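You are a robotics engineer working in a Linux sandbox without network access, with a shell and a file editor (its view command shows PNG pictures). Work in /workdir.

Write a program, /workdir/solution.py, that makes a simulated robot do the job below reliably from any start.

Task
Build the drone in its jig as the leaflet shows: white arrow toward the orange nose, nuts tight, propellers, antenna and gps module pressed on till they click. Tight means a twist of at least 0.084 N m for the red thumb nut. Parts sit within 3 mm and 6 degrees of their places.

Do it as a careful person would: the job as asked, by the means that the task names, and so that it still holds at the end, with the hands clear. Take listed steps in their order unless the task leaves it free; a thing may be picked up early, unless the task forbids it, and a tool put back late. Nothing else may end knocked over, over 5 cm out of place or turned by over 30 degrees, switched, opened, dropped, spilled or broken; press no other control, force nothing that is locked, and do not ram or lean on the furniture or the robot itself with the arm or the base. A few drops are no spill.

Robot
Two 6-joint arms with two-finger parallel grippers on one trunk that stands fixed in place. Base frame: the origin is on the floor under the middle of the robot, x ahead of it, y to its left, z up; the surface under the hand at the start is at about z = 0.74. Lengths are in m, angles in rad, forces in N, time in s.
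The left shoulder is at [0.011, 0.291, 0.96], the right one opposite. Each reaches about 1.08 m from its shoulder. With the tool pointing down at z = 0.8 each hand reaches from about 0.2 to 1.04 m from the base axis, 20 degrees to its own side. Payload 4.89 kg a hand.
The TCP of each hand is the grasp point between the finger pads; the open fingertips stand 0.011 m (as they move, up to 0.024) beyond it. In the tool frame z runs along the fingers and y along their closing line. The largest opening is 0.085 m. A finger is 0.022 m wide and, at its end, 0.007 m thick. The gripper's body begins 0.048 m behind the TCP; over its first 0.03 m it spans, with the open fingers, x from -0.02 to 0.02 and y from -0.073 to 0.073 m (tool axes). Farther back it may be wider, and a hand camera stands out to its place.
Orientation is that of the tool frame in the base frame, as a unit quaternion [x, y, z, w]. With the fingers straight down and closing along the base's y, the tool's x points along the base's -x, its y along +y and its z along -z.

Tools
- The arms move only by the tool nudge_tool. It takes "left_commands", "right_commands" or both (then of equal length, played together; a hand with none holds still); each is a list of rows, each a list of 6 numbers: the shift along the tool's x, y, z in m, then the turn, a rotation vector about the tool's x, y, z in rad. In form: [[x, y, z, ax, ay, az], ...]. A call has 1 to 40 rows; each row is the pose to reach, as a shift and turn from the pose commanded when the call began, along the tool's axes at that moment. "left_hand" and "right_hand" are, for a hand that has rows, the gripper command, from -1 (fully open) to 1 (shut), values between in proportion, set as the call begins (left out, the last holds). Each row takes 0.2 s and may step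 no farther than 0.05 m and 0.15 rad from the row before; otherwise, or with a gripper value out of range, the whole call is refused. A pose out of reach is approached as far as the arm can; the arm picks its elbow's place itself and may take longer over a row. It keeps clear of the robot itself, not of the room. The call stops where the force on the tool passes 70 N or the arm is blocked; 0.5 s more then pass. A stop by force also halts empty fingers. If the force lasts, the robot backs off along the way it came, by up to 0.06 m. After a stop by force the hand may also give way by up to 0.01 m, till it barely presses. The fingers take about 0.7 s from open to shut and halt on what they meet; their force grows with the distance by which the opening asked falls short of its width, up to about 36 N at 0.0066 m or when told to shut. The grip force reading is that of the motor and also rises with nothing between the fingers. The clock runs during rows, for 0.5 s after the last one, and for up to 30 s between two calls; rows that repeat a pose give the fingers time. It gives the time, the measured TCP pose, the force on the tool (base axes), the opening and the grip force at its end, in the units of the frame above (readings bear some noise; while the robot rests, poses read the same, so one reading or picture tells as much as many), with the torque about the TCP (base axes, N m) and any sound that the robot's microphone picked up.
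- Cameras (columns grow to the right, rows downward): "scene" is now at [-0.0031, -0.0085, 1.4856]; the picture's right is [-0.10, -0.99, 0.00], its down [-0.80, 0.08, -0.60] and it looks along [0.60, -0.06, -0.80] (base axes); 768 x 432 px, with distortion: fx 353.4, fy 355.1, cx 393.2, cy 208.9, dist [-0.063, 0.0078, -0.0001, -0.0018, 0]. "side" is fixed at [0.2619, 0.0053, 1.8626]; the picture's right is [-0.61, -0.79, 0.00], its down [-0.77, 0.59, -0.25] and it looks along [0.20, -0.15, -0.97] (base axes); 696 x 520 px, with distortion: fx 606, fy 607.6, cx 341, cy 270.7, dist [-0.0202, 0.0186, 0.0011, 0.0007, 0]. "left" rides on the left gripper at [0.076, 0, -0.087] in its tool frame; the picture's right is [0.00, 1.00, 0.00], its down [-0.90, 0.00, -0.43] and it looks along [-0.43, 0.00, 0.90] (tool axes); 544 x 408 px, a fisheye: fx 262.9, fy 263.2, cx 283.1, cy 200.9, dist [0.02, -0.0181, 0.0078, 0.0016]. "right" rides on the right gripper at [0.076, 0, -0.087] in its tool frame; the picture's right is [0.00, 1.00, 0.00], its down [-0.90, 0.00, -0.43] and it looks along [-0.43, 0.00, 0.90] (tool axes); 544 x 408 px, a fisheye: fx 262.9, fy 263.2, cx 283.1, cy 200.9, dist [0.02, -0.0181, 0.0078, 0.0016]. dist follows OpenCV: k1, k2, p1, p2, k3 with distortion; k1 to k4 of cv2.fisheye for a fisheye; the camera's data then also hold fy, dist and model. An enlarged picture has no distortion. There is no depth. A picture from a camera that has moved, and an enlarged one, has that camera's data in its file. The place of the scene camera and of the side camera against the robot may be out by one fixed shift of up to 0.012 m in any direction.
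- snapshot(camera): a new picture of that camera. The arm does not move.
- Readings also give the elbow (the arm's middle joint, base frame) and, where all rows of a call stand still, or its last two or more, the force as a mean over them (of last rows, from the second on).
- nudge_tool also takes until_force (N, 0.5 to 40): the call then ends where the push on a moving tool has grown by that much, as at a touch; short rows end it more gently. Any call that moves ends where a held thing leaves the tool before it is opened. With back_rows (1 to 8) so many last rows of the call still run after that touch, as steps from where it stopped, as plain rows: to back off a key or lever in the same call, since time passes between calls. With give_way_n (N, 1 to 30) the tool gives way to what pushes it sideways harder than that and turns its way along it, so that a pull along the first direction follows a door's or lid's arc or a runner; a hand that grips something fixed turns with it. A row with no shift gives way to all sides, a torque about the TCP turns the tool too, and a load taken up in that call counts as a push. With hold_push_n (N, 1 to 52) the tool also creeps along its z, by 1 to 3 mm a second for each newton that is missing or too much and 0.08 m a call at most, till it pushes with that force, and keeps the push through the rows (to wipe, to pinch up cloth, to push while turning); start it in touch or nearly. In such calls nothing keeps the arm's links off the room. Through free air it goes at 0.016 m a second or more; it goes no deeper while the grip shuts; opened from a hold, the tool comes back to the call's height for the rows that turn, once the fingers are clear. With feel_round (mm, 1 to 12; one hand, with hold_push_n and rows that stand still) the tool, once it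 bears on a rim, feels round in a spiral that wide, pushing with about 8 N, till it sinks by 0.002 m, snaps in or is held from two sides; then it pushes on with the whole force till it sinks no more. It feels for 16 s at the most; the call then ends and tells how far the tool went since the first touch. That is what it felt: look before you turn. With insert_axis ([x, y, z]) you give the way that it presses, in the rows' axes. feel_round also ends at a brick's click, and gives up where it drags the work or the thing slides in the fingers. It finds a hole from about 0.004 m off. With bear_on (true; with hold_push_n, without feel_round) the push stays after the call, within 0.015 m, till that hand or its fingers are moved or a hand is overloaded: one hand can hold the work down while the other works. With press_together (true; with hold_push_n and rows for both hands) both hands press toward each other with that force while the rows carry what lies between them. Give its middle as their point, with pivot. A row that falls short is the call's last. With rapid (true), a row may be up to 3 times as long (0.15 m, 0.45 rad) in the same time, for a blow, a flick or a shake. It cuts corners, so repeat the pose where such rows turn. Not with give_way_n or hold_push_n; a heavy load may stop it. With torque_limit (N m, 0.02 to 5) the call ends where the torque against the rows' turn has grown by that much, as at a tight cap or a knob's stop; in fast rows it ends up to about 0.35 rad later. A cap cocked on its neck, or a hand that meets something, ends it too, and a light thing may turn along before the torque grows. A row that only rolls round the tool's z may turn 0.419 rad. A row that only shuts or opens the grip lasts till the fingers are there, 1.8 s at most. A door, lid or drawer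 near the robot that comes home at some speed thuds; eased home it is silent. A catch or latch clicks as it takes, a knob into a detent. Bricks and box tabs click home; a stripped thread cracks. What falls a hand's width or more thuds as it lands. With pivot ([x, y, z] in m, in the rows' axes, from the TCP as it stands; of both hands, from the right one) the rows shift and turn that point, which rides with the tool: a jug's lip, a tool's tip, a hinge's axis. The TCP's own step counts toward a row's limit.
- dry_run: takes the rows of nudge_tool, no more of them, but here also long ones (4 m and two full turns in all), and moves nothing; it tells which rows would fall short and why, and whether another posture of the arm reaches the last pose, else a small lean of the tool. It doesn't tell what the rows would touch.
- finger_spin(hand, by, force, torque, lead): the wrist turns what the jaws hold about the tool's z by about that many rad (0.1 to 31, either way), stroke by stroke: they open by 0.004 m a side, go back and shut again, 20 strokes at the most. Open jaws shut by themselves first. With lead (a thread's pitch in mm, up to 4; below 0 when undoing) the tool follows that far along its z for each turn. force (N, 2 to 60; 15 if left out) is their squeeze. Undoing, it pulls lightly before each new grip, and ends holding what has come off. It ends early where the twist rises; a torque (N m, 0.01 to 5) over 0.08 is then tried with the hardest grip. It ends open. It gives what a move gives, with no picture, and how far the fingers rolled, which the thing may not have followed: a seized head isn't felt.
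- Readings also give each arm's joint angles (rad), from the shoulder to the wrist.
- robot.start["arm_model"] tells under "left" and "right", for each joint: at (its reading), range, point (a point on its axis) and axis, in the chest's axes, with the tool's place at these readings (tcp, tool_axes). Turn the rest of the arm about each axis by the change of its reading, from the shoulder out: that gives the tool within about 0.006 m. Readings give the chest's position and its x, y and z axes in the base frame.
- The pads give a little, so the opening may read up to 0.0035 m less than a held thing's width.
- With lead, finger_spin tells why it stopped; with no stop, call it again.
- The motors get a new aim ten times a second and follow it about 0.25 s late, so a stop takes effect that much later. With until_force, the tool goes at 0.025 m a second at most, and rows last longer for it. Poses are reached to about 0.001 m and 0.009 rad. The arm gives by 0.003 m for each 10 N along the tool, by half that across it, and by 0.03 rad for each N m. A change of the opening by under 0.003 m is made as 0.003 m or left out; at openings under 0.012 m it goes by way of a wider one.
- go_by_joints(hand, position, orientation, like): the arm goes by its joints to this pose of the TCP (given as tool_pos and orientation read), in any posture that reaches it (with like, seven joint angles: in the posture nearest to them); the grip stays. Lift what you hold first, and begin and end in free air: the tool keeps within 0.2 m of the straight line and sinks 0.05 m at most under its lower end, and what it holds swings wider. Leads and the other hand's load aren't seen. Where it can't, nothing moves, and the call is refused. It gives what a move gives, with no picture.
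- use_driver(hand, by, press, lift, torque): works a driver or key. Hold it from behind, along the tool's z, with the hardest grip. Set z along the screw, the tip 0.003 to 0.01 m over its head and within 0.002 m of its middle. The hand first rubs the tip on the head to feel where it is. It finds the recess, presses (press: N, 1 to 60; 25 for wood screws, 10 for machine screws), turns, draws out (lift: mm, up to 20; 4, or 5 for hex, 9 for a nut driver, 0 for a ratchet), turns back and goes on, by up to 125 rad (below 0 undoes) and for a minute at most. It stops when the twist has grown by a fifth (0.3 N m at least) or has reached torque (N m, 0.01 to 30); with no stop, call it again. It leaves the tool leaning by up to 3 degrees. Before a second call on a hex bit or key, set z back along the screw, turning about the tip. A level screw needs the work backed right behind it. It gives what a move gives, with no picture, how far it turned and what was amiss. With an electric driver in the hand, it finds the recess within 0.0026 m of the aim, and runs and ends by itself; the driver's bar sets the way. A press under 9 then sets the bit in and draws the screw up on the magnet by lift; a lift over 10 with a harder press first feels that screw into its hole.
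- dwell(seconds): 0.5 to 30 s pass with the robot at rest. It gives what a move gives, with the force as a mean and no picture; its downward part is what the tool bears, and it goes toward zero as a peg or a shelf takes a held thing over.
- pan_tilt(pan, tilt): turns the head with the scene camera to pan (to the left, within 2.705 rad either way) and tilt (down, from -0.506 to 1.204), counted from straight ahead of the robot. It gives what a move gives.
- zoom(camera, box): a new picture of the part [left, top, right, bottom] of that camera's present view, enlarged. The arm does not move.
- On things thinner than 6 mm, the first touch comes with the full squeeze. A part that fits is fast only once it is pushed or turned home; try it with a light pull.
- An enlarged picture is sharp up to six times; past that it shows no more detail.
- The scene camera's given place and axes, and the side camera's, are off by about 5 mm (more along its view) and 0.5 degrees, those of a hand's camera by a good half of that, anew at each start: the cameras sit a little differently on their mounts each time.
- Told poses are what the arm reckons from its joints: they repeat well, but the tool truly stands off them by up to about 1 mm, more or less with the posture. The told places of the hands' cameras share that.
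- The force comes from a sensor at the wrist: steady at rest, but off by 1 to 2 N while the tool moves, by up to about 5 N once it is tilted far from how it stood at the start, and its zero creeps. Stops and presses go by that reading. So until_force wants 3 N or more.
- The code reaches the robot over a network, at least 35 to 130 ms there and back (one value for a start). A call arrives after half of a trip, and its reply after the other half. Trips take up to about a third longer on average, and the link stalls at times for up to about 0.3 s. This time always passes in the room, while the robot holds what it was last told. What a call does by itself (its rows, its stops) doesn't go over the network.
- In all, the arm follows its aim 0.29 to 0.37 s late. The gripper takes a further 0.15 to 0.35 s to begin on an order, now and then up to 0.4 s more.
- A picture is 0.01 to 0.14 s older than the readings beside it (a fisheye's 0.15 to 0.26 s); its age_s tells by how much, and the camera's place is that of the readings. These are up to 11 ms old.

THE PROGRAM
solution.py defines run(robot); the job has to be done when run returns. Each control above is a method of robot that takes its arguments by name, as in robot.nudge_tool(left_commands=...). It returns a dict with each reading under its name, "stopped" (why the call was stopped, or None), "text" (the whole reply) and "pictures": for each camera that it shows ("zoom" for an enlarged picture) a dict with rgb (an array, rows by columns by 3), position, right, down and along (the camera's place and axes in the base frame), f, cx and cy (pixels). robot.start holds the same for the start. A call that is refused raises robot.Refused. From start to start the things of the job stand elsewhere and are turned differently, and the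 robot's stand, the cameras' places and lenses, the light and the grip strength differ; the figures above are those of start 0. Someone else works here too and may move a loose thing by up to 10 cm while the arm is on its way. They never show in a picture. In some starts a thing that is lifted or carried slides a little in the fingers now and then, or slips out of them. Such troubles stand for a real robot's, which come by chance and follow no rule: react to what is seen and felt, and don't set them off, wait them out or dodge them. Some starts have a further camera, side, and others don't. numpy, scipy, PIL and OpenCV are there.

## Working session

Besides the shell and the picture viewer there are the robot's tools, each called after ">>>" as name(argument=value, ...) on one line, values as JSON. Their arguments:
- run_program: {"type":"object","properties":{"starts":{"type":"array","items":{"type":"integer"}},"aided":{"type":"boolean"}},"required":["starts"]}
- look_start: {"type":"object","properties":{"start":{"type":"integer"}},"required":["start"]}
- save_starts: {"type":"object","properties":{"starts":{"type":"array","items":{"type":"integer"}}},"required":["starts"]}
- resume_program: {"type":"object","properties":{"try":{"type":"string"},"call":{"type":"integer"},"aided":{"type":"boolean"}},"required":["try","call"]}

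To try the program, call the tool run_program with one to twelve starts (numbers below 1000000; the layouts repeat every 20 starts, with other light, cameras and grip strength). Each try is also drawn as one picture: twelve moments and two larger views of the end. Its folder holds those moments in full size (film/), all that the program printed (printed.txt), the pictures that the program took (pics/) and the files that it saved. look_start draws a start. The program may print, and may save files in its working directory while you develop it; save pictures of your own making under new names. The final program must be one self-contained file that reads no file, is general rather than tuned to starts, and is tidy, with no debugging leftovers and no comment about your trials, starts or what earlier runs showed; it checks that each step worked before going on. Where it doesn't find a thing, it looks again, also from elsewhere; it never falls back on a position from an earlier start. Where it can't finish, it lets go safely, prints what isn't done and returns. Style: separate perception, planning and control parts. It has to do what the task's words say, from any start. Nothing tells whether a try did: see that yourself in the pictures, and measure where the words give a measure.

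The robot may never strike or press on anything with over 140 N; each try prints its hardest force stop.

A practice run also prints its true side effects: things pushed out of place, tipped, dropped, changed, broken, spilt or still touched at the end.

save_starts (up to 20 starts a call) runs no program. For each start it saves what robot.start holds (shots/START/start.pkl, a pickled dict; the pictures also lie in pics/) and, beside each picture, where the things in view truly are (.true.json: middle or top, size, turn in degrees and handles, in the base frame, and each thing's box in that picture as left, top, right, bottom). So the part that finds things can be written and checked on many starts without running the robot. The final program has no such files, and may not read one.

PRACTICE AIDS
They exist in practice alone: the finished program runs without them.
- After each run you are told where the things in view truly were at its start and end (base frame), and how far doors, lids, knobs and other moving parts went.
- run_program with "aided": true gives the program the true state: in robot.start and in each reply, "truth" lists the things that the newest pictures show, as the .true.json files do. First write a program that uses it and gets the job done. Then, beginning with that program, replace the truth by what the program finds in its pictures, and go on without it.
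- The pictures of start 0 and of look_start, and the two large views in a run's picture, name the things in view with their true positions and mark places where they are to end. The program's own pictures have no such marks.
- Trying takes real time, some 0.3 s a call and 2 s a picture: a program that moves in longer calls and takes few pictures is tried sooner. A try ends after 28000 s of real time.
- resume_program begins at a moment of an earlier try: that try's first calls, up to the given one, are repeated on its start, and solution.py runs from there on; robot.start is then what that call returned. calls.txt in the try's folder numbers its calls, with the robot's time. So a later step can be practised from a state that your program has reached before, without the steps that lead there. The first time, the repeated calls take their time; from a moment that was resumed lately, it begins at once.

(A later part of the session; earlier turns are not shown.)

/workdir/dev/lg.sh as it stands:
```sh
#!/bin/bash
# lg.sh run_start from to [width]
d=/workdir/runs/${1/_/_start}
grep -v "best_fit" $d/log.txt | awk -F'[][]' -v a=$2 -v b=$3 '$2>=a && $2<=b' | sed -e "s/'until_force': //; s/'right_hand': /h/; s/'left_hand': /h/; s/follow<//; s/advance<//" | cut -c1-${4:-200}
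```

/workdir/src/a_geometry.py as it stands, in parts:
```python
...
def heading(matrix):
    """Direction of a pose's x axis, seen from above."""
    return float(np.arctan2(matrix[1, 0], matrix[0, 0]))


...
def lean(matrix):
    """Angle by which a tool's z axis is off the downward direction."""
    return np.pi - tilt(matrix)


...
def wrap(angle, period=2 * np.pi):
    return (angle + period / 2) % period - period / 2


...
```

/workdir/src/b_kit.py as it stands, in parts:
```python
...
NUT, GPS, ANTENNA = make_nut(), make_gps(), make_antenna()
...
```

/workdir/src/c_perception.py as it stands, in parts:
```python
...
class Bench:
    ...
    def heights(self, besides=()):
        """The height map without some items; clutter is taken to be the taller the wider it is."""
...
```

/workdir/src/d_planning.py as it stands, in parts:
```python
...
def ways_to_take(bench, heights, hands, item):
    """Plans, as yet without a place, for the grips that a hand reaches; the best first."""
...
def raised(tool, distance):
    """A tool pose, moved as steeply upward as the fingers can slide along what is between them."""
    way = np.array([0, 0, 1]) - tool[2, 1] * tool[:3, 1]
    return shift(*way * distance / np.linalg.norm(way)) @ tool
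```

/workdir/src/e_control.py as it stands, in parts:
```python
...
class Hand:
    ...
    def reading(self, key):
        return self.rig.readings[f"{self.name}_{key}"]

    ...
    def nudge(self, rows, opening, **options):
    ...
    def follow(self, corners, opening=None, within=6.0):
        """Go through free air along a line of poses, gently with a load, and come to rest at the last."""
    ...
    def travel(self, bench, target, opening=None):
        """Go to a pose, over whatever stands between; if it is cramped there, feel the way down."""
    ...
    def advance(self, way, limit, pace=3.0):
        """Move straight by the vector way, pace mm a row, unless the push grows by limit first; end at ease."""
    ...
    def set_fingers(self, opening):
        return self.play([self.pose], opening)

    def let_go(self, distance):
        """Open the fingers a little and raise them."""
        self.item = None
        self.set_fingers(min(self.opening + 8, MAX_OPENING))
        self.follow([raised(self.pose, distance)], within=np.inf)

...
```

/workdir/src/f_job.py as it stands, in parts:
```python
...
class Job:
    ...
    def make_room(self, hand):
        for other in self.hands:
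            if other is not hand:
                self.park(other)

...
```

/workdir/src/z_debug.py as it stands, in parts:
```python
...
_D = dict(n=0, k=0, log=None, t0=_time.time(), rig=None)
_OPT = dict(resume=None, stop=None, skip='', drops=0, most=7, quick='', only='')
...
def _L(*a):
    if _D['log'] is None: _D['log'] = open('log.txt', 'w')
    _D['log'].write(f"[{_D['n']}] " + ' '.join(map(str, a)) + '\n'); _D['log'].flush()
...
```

View /tmp/e.png

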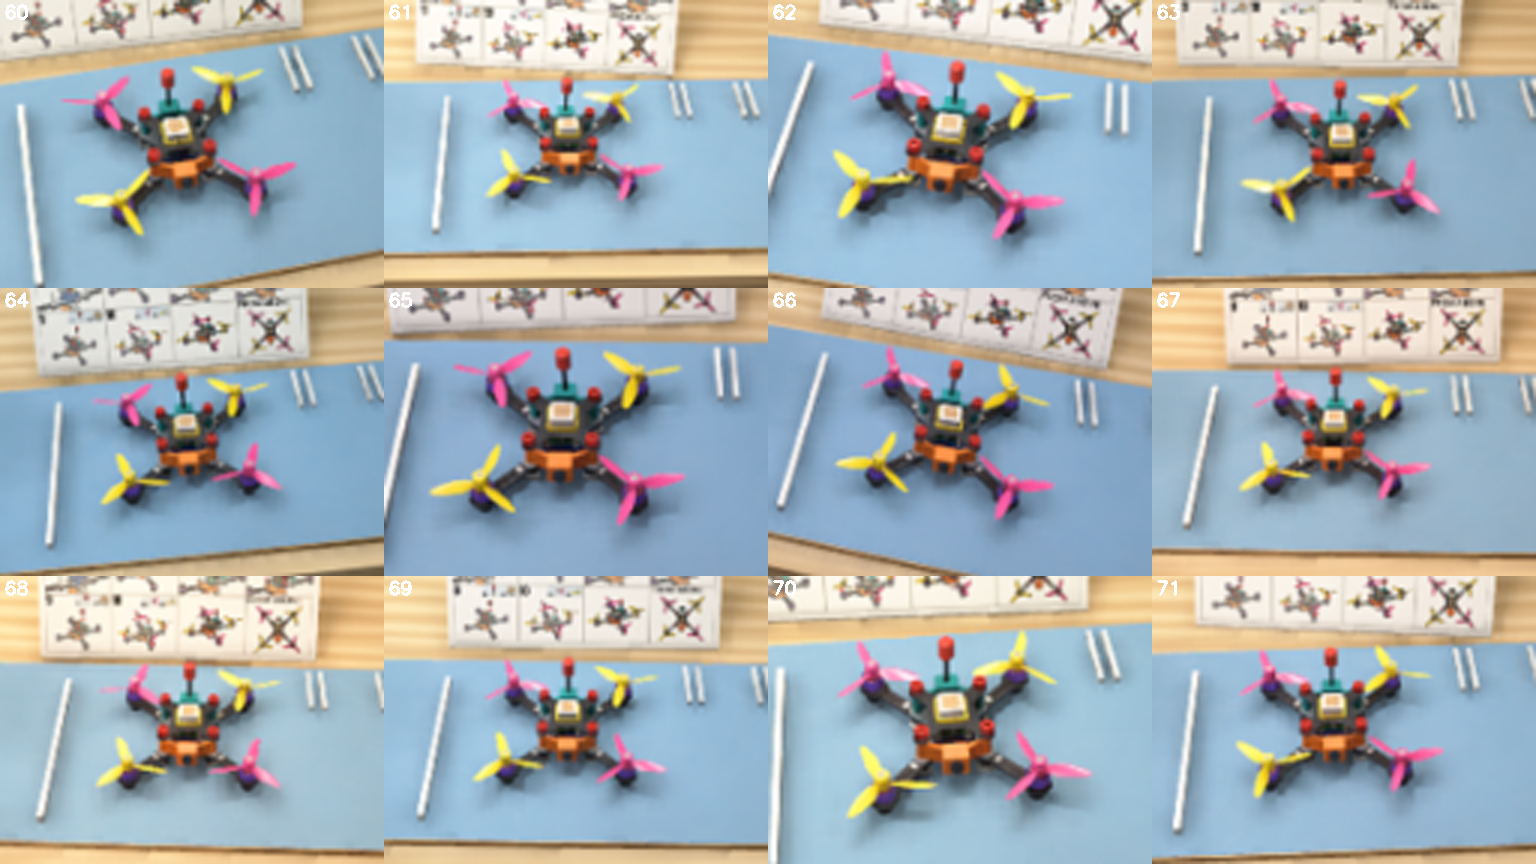

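```bash
cd /workdir && cat src/z_debug.py && cat build.py && cat dev/sm.py && dev/lg.sh 022_48 270 300 230
```

```text
# ---- development only ----
import pickle as _pk, time as _time, os as _os, sys as _sys, traceback as _tb
_D = dict(n=0, k=0, log=None, t0=_time.time(), rig=None)
_OPT = dict(resume=None, stop=None, skip='', drops=0, most=7, quick='', only='')
#OPT#
def _L(*a):
    if _D['log'] is None: _D['log'] = open('log.txt', 'w')
    _D['log'].write(f"[{_D['n']}] " + ' '.join(map(str, a)) + '\n'); _D['log'].flush()
def _show(T, tool=False): return f"({T[0,3]:.1f},{T[1,3]:.1f},{T[2,3]:.1f} y{np.degrees(heading(T)):.1f} l{np.degrees(tilt(T) if T[2,2] > -0.3 or not tool else lean(T)):.1f})"
def _d(A, B):
    e = untwist(inverse(A) @ B); return "d(" + " ".join(f"{v:.2f}" for v in e[:3]) + " | " + " ".join(f"{v:.1f}" for v in np.degrees(e[3:])) + ")"
def _who(skip=2):
    f = _sys._getframe(skip); names = []
    while f and len(names) < 2:
        n = f.f_code.co_name
        if not n.startswith(('_', '<')) and n not in ('play', 'call', 'nudge'): names.append(n)
        f = f.f_back
    return '<'.join(names)
_call = Rig.call
def _rcall(self, name, **a):
    r = _call(self, name, **a); _D['n'] += 1
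    if name != 'zoom':
        h = next((h for h in self.hands if h.name + '_commands' in a or a.get('hand') == h.name), self.hands[0])
        rows = a.get(h.name + '_commands', [])
        o = {k: (round(v, 3) if isinstance(v, float) else v) for k, v in a.items() if not k.endswith('_commands') and k not in ('rapid', 'hand')}
        _L(f"t{r['clock']:.0f} {h.name[0]} {_who()} r{len(rows)} {o or ''} -> {_show(h.pose, True)} F{np.round(h.reading('ft_force'), 1).tolist()} w{h.opening:.1f}", ('STOP ' + r['stopped'].replace('stopped in ', '').replace('the force on the tool changed by as much as was asked', 'touch').split('; the commanded')[0][:150]) if r['stopped'] else '')
        with open('texts.txt', 'a') as f: f.write(f"[{_D['n']}] {r['text']}\n")
        extra = [l for l in r['text'].split('\n') if l.strip() and not l.startswith(('clock', 'left', 'right', 'chest', 'head', 'stopped', 'strokes', 'stops so far'))]
        if extra: _L('   TEXT', ' / '.join(extra)[:400])
    return r
Rig.call = _rcall
_vinit = View.__init__
def _view(self, picture, mount, tool, opening, bias=(0, 0, 0)):
    _vinit(self, picture, mount, tool, opening, bias); self.n = _D['n']
    if picture.get('model') != 'fisheye':
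        with open('views.pkl', 'ab') as f: _pk.dump((self.n, {k: v for k, v in picture.items() if k != 'rgb'}, cv2.imencode('.jpg', self.rgb, [1, 97])[1], mount, tool, opening, np.array(bias)), f)
View.__init__ = _view
_fit = fit_edges
def _fit_edges(views, shape, guess, spread, reach=1.2, others=(), mount_spread=(0, 0)):
    f = _fit(views, shape, guess, spread, reach, others, mount_spread)
    _L(f"   fit {_who()} {shape.name} v{[v.n for v in views]} {_show(f.pose)} s{f.support:.2f} {_d(guess, f.pose)}")
    with open('fits.pkl', 'ab') as o:
        _pk.dump(dict(n=_D['n'], who=_who(), views=[v.n for v in views], shape=shape.name, guess=guess, spread=spread, reach=reach, pose=f.pose, support=f.support,
                      others=[(p, next(s.name for s in [FRAME] + PARTS if s.solids is so)) for p, so in others]), o)
    return f
fit_edges = _fit_edges
_minit = Mishap.__init__
def _mishap(self, *a): _minit(self, *a); _L('MISHAP', *a)
Mishap.__init__ = _mishap
class _P(_pk.Pickler):
    def persistent_id(self, o):
        if isinstance(o, Shape): return ('shape', o.name)
        if isinstance(o, Rig): return ('rig',)
        if isinstance(o, Hand): return ('hand', o.name)
        if isinstance(o, type) and o.__name__ in ('Item', 'Place', 'Bench', 'Grip', 'Plan', 'Solid'): return ('class', o.__name__)
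def _save(job):
    _os.makedirs('state', exist_ok=True)
    with open(f"state/{_D['n']}.pkl", 'wb') as f:
        d = {k: v for k, v in job.__dict__.items() if k not in ('rig', 'hands')}
        import io, zlib
        b = io.BytesIO(); _P(b).dump((d, [(h.mount, h.bias) for h in job.hands])); f.write(zlib.compress(b.getvalue(), 1))
def _load(job, path):
    import io, zlib
    class U(_pk.Unpickler):
        def persistent_load(self, i):
            return {'shape': lambda: next(s for s in [FRAME] + PARTS if s.name == i[1]), 'rig': lambda: job.rig,
                    'hand': lambda: next(h for h in job.hands if h.name == i[1]), 'class': lambda: globals()[i[1]]}[i[0]]()
    d, hs = U(io.BytesIO(zlib.decompress(open(path, 'rb').read()))).load()
    job.__dict__.update(d)
    job.bench.__dict__.setdefault('fallen', set())
    if isinstance(job.in_work, Place): job.in_work = None
    fresh = sum(leaflet(Place(FRAME, None, np.eye(4), 0)), [])
    for p, q in zip(sum(job.steps, []), fresh): p.seat, p.depth = q.seat, q.depth
    for h, (m, b) in zip(job.hands, hs): h.mount, h.bias = m, b
_pick = Job.take
def _jpick(self, plan, *a):
    _save(self)
    _L(f"=== {plan.item.shape.name} {plan.hand.name} at {_show(plan.item.pose)} cost {plan.cost:.1f} cpu {_time.process_time():.0f} real {_time.time() - _D['t0']:.0f}")
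    if _OPT['stop'] == plan.item.shape.name: raise SystemExit
    p = _pick(self, plan, *a); t = p.grip.tool @ shift(z=tip_length(p.grip.width))
    _L(f"   plan {p.hand.name} {'mount' if p.place else 'ASIDE'} at {t[:3, 3].round(1).tolist()} side {np.degrees(heading(t)):.0f} lean {np.degrees(lean(p.grip.tool)):.0f} lift {p.lift:.1f} cost {p.cost:.1f} item {_show(p.item.pose)}"); return p
Job.take = _jpick
_begin = Job.begin
def _jbegin(self, k):
    if _OPT['resume']:
        _D['n'] = int(_os.path.basename(_OPT['resume'])[:-4]); _load(self, _OPT['resume'])
    else:
        _begin(self, k)
        _L('items', [(i.shape.name[:5], *i.key[:2].round().astype(int).tolist()) for i in self.bench.items], [h.bias.round(2) for h in self.hands])
Job.begin = _jbegin
_gap = Hand.gap
_lower = Job.lower
def _jlower(self, plan, seat, feel):
    r = _lower(self, plan, seat, feel); _L(f"   lower {plan.item.shape.name} {r} gap {plan.hand.gap(seat):.1f}"); return r
Job.lower = _jlower
print = lambda *a, _p=print: (_L('PRINT', *a), str(a[0]).startswith('Trying') or _p(str(a[0])[:70]))
_do = Job.do
def _jdo(self, places):
    if places[0].shape.name not in _OPT['skip']: _do(self, places)
Job.do = _jdo
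_follow = Hand.follow
def _hfollow(self, corners, opening=None, within=6.0):
    it, f, names = self.item, _sys._getframe(1), []
    while f: names.append(f.f_code.co_name); f = f.f_back
    if it and _OPT['drops'] and 'bring' in names and names[0] in ('travel', 'hover') and not hasattr(it, 'tried') and _OPT['only'] in it.shape.name:
        it.tried = True
        rng = _D.setdefault('rng', np.random.default_rng(int(abs(self.lens.rgb.sum()) % 100000)))
        if rng.random() < float(_OPT['drops']) and _D['k'] < int(_OPT['most']):
            _D['k'] += 1
            poses = paced([self.pose, *corners], 25, 0.2)
            k = max(0, len(poses) - 1 - int(rng.uniform(0, 1) * min(len(poses), 9)))
            if k: _follow(self, poses[:k], None, np.inf)
            _L(f"   DROP {it.shape.name} row {k}/{len(poses)} at {_show(self.pose @ self.held)}")
            self.item = None
            self.play((poses[k:] + poses[-1:] * 4)[:4], self.opening + 9, rapid=True)
            it.pose = self.pose @ self.held
            raise Dropped(it)
    return _follow(self, corners, opening, within)
Hand.follow = _hfollow
if _OPT['quick']:
    Job.screw_down = lambda self, hand, seat: None
    _sits = sits
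    sits = lambda shape, where, seat: _sits(shape, where, seat) or shape is NUT and _sits(shape, shift(z=-3) @ where, seat)
_run = run
def run(robot):
    if _OPT['resume']:
        st = _pk.load(open(_os.path.dirname(_os.path.dirname(_OPT['resume'])) + '/start.pkl', 'rb'))
        now = dict(robot.start); robot.start.update(st)
        _rinit = Rig.__init__
        def init(self, robot):
            _rinit(self, robot); self.readings.update(now)
        Rig.__init__ = init
    _pk.dump(dict(robot.start) if not _OPT['resume'] else st, open('start.pkl', 'wb'))
    try: _run(robot)
    except SystemExit: pass
    except Exception:
        _L(_tb.format_exc()); print(_tb.format_exc()[-120:])
    _L(f"END cpu {_time.process_time():.0f} real {_time.time() - _D['t0']:.0f}")
import glob,sys
# python3 build.py [final | key=value ...]
final=sys.argv[1:]==['final']
s=''.join(open(f).read() for f in sorted(glob.glob('/workdir/src/[a-y]_*.py')))
if not final:
    s+=open('/workdir/src/z_debug.py').read().replace('#OPT#','_OPT.update(%r)'%dict(a.split('=') for a in sys.argv[1:]))
compile(s,'solution.py','exec')
open('/workdir/solution.py','w').write(s); print(len(s.split('\n')),'lines')
# summary of runs: python3 dev/sm.py 015 [full]
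import glob,sys,re
for d in sorted(glob.glob(f'/workdir/runs/{sys.argv[1]}*'),key=lambda d:int(d.split('start')[1])):
    try: L=open(d+'/log.txt').read().split('\n')
    except FileNotFoundError: print(d,'no log'); continue
    out=[]
    for i,l in enumerate(L):
        n=l[1:l.index(']')] if l.startswith('[') and ']' in l else ''
        if '] === ' in l:
            m=re.search(r'=== (\w)\w* ?(\w)?\w* (left|right)',l); nm=l.split('=== ')[1].split(' ')
            out.append({'motor':'a','clamp':'C','speed':'E','flight':'F','camera':'P','tail':'T','top':'O','thumb':'n','gps':'G','antenna':'A','pink':'p','yellow':'y'}[nm[0]])
        elif '   plan ' in l and ' lean 0 ' not in l and ' lean 0.0 ' not in l: out.append('^'+l.split(' lean ')[1].split()[0].replace('0.','.')+' ')
        elif 'MISHAP' in l: out.append(f' <{n}:'+l.split('MISHAP ')[1].replace('the ','').replace('stopped in ','').split(';')[0][:70]+'> ')
        elif 'lower ' in l and 'False' in l: out.append(f'[{n}:gap{l.split()[-1]}]')
        elif 'feel_round<' in l: out.append('~')
        elif 'put_aside' in l and 'advance' in l: out.append('_')
        elif 'Traceback' in l: out.append(f' CRASH@{n} '+[x for x in L[i:] if x and not x.startswith((' ','['))][0][:100])
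        elif 'PRINT' in l and 'Trying' not in l: out.append(' '+l.split('PRINT ')[1][:40])
        elif '] END' in l: out.append(' '+l.split('END ')[1])
    print(d.split('/')[-1],''.join(out))
[271]    fit locate_held<line_up top plate v[271] (795.8,32.4,809.2 y-0.5 l1.2) s0.81 d(0.08 1.13 0.20 | 1.2 -0.4 -0.3)
[271]    fit locate_carrier<see_seat base plate v[270] (796.9,31.7,749.6 y-180.0 l0.1) s0.67 d(-0.26 0.02 -0.45 | 0.0 -0.0 0.2)
[272] t381 r line_up r3  -> (797.4,31.0,826.5 y-179.7 l1.0) F[0.7, -0.3, 0.3] w45.9 
[274]    fit locate_held<line_up top plate v[274] (797.0,32.0,809.2 y0.0 l0.2) s0.87 d(-0.19 0.18 -0.02 | 0.0 0.2 -0.1)
[274]    fit locate_carrier<see_seat base plate v[273] (796.8,31.7,749.4 y-179.9 l0.1) s0.68 d(-0.12 0.01 -0.60 | 0.1 -0.1 0.2)
[275] t383 r lower r8 {4} -> (797.6,30.9,817.9 y-179.7 l1.1) F[0.9, -0.2, 0.6] w45.9 
[276] t384 r lower r2 {8} -> (797.5,31.0,815.0 y-179.7 l1.1) F[1.0, -0.3, 0.4] w45.9 
[277] t386 r lower r6 {4} -> (797.6,30.9,811.4 y-179.7 l1.2) F[0.3, -0.5, 1.7] w45.9 STOP row 6 (right hand): touch
[277]    lower top plate True gap 0.2
[278] t388 r set_fingers<let_go r1 {h-0.268} -> (797.6,30.9,811.4 y-179.7 l1.2) F[0.5, -0.6, 0.5] w54.8 
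[279] t389 r let_go r3  -> (797.2,31.3,837.4 y-179.7 l1.2) F[0.4, -0.4, -0.4] w54.8 
[280]    fit locate_seated<mount top plate v[280] (796.8,31.7,794.2 y0.2 l0.4) s0.85 d(0.01 -0.04 0.33 | 0.3 0.2 0.1)
[280] === thumb nut right at (666.9,-29.9,750.0 y0.0 l0.0) cost 1.6 cpu 20 real 931
[281] t391 r hover r6  -> (700.7,-21.4,865.2 y-164.7 l0.3) F[1.1, -0.5, 0.4] w54.8 
[283] t393 r travel r5 {h0.548} -> (667.0,-32.2,802.8 y-165.2 l0.5) F[0.9, -0.3, 0.8] w19.7 
[285] t395 r take r3  -> (666.3,-31.9,800.9 y-164.7 l0.7) F[0.9, -0.3, 0.6] w19.7 
[286] t396 r take r5 {6} -> (666.2,-32.8,777.2 y-164.7 l0.7) F[0.9, -0.1, 0.7] w19.7 
[287] t398 r set_fingers<take r1 {h1.0} -> (666.2,-32.8,777.2 y-164.7 l0.7) F[1.0, -0.3, 0.8] w12.4 
[288] t399 r pull<lift r5 {12} -> (666.5,-32.7,801.2 y-164.7 l0.7) F[0.5, -0.4, -0.2] w12.4 
[288]    plan right mount at [0.0, 0.0, 2.5] side -165 lean 0 lift 0.0 cost 1.1 item (666.4,-32.7,751.0 y-0.0 l0.4)
[289] t402 r travel r11  -> (764.0,-1.0,836.3 y-165.2 l0.4) F[0.6, -0.5, 0.7] w12.4 
[291]    fit locate_held<line_up thumb nut v[291] (764.8,0.4,810.1 y-0.2 l0.4) s0.93 d(0.58 1.25 -0.02 | 0.0 -0.0 0.0)
[291]    fit locate_carrier<see_seat base plate v[290] (796.7,31.6,750.2 y179.9 l0.2) s0.64 d(-0.03 0.07 0.20 | -0.2 -0.1 -0.0)
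[292] t404 r line_up r3  -> (764.8,-0.9,835.2 y-165.2 l0.2) F[0.5, -0.2, 0.7] w12.4 
[293] t406 r lower r8 {4} -> (764.8,-1.1,830.8 y-165.2 l0.3) F[0.2, -0.9, 0.0] w12.4 STOP row 8 (right hand): touch
[293]    lower thumb nut False gap 7.4
[294] t408 r pull<bring r7 {6} -> (764.8,-1.1,837.0 y-165.2 l0.3) F[1.0, -0.3, 0.1] w12.4 
[295] t410 r travel r7  -> (763.7,-1.6,835.4 y-165.2 l0.3) F[1.0, 0.1, 0.3] w12.4 
[297]    fit locate_held<line_up thumb nut v[297] (765.0,-0.4,809.2 y-0.2 l0.3) s0.89 d(0.42 -0.02 -0.03 | 0.0 -0.0 0.0)
[297]    fit locate_carrier<see_seat base plate v[296] (796.7,31.4,750.2 y179.9 l0.2) s0.61 d(-0.11 0.27 0.24 | -0.2 -0.0 -0.0)
[298] t413 r lower r8 {4} -> (763.8,-1.8,827.2 y-165.2 l0.3) F[1.1, -0.5, 0.7] w12.4 STOP row 8 (right hand): touch
[299] t414 r lower r6 {4} -> (763.8,-1.8,827.2 y-165.2 l0.3) F[1.3, -0.4, 1.5] w12.4 STOP row 4 (right hand): touch
[299]    lower thumb nut True gap 3.8
[300] t416 r roll<screw_down r7 {'hold_push_n': 3} -> (764.3,-1.4,827.0 y37.7 l0.5) F[3.3, 0.5, 3.0] w12.4 
```

```bash
cd /workdir && grep -n "spin<" runs/022_start48/log.txt | cut -c1-330 | head -4; awk '/fingers rolled/{c++} c>=1 && c<=2' runs/022_start48/texts.txt | grep -v "^left\|^chest\|^head" | head -40 | cut -c1-300
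```

```text
374:[314] t493 r spin<screw_down r0 {'by': 12, 'force': 20, 'torque': 0.14, 'lead': 0.7} -> (764.0,-1.4,822.7 y71.4 l0.2) F[0.9, -0.5, 0.6] w20.5 STOP the twist at the wrist rose to the torque asked for
376:[315] t513 r spin<screw_down r0 {'by': 12, 'force': 20, 'torque': 0.14, 'lead': 0.7} -> (764.1,-1.7,822.5 y-114.0 l0.0) F[0.9, -0.3, 1.1] w19.7 STOP the twist at the wrist rose to the torque asked for
418:[349] t615 r spin<screw_down r0 {'by': 12, 'force': 20, 'torque': 0.14, 'lead': 0.7} -> (764.9,62.1,822.5 y75.5 l0.1) F[0.5, -0.8, 0.5] w20.5 STOP the twist at the wrist rose to the torque asked for
420:[350] t636 r spin<screw_down r0 {'by': 12, 'force': 20, 'torque': 0.14, 'lead': 0.7} -> (764.7,62.1,822.4 y-110.3 l0.4) F[0.4, -0.6, 0.8] w19.7 STOP the twist at the wrist rose to the torque asked for
fingers rolled: 2.007
strokes: 3
stopped: the twist at the wrist rose to the torque asked for
[315] clock: 513.1
right_tool_pos: [0.7621, -0.0019, 0.8231]
right_orientation: [-0.545, 0.839, 0.0, 0.0]
right_ft_force: [0.9, -0.3, 1.1]
right_mean force: [1.0, -0.29, 0.96]
right_wrist_torque: [0.05, 0.11, 0.01]
right_grip_width: 0.0197
right_grasp_force: 0.0
right_joint angles: [0.372, 0.937, 0.0, 1.018, 1.955, 1.571, -0.778]
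right_elbow: [0.3761, -0.2891, 1.2119]
fingers rolled: 0.0
strokes: 2
stopped: the twist at the wrist rose to the torque asked for
[316] clock: 514.4
right_tool_pos: [0.7621, -0.0019, 0.823]
right_orientation: [-0.545, 0.839, 0.0, 0.0]
right_ft_force: [0.9, -0.2, 1.1]
right_mean force: [0.96, -0.2, 0.98]
right_wrist_torque: [0.02, 0.12, 0.01]
right_grip_width: 0.0275
right_grasp_force: 0.0
right_joint angles: [0.372, 0.937, 0.0, 1.018, 1.955, 1.571, -0.778]
right_elbow: [0.3761, -0.2891, 1.2119]
right joints allow a turn about the tool's z of: [3.84, -2.269]
[317] clock: 515.7
right_tool_pos: [0.7618, -0.002, 0.8461]
right_orientation: [-0.545, 0.839, 0.0, 0.0]
right_ft_force: [1.0, -0.4, 0.1]
right_mean force: [0.77, -0.54, 0.3]
right_wrist_torque: [0.07, 0.14, 0.01]
right_grip_width: 0.0275
right_grasp_force: 0.1
right_joint angles: [0.372, 0.915, 0.0, 1.0, 1.913, 1.571, -0.778]
right_elbow: [0.3711, -0.291, 1.2201]
right joints allow a turn about the tool's z of: [3.84, -2.269]
[319] clock: 518.4
right_tool_pos: [0.7101, -0.0735, 0.8665]
```

```bash
cd /workdir && python3 - <<'EOF'
p='src/z_debug.py'; s=open(p).read()
s=s.replace("quick='', only='')","quick='', only='', audit='')")
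s=s.replace("_run = run\n",'''_withdraw = Job.withdraw
def _audit(self):
    if _OPT['audit'] and not _D.get('audited'):
        _D['audited'] = True
        for k, item in enumerate([i for i in self.bench.mounted if i.shape is NUT]):
            plan = next(p for p in ways_to_take(self.bench, self.bench.heights([item]), self.hands, item) if p.grip.mounts and lean(p.grasp) < 0.1)
            if plan.cost > 15: _L(f"AUDIT nut {k} cramped {plan.cost:.1f}"); continue
            hand = plan.hand; self.make_room(hand)
            hand.travel(self.bench, raised(plan.grasp, 20), 20)
            hand.follow([raised(plan.grasp, 20)])
            hand.advance((plan.grasp - hand.pose)[:3, 3], 6, pace=3)
            hand.set_fingers(0)
            h0, t0, out = heading(hand.pose), hand.reading('wrist_torque')[2], []
            sign = 1 if k % 2 == 0 else -1
            for _ in range(8):
                hand.nudge([[0, 0, 0, 0, 0, sign * 0.035]] * 3, None)
                out.append(f"{np.degrees(wrap(heading(hand.pose) - h0)):.0f}:{hand.reading('wrist_torque')[2] - t0:.2f}")
                if sign > 0 and abs(hand.reading('wrist_torque')[2] - t0) > 0.125: break
            _L(f"AUDIT nut {k} {'tighten' if sign > 0 else 'undo'} w{hand.opening:.1f}", *out)
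            if sign < 0:
                hand.nudge([[0, 0, 0, 0, 0, a] for a in np.linspace(0.03, 0.45, 14)], None, torque_limit=0.14)
            hand.let_go(30)
    _withdraw(self)
Job.withdraw = _audit
_run = run
''')
open(p,'w').write(s)
EOF
python3 build.py audit=1
```

```text
2384 lines
```

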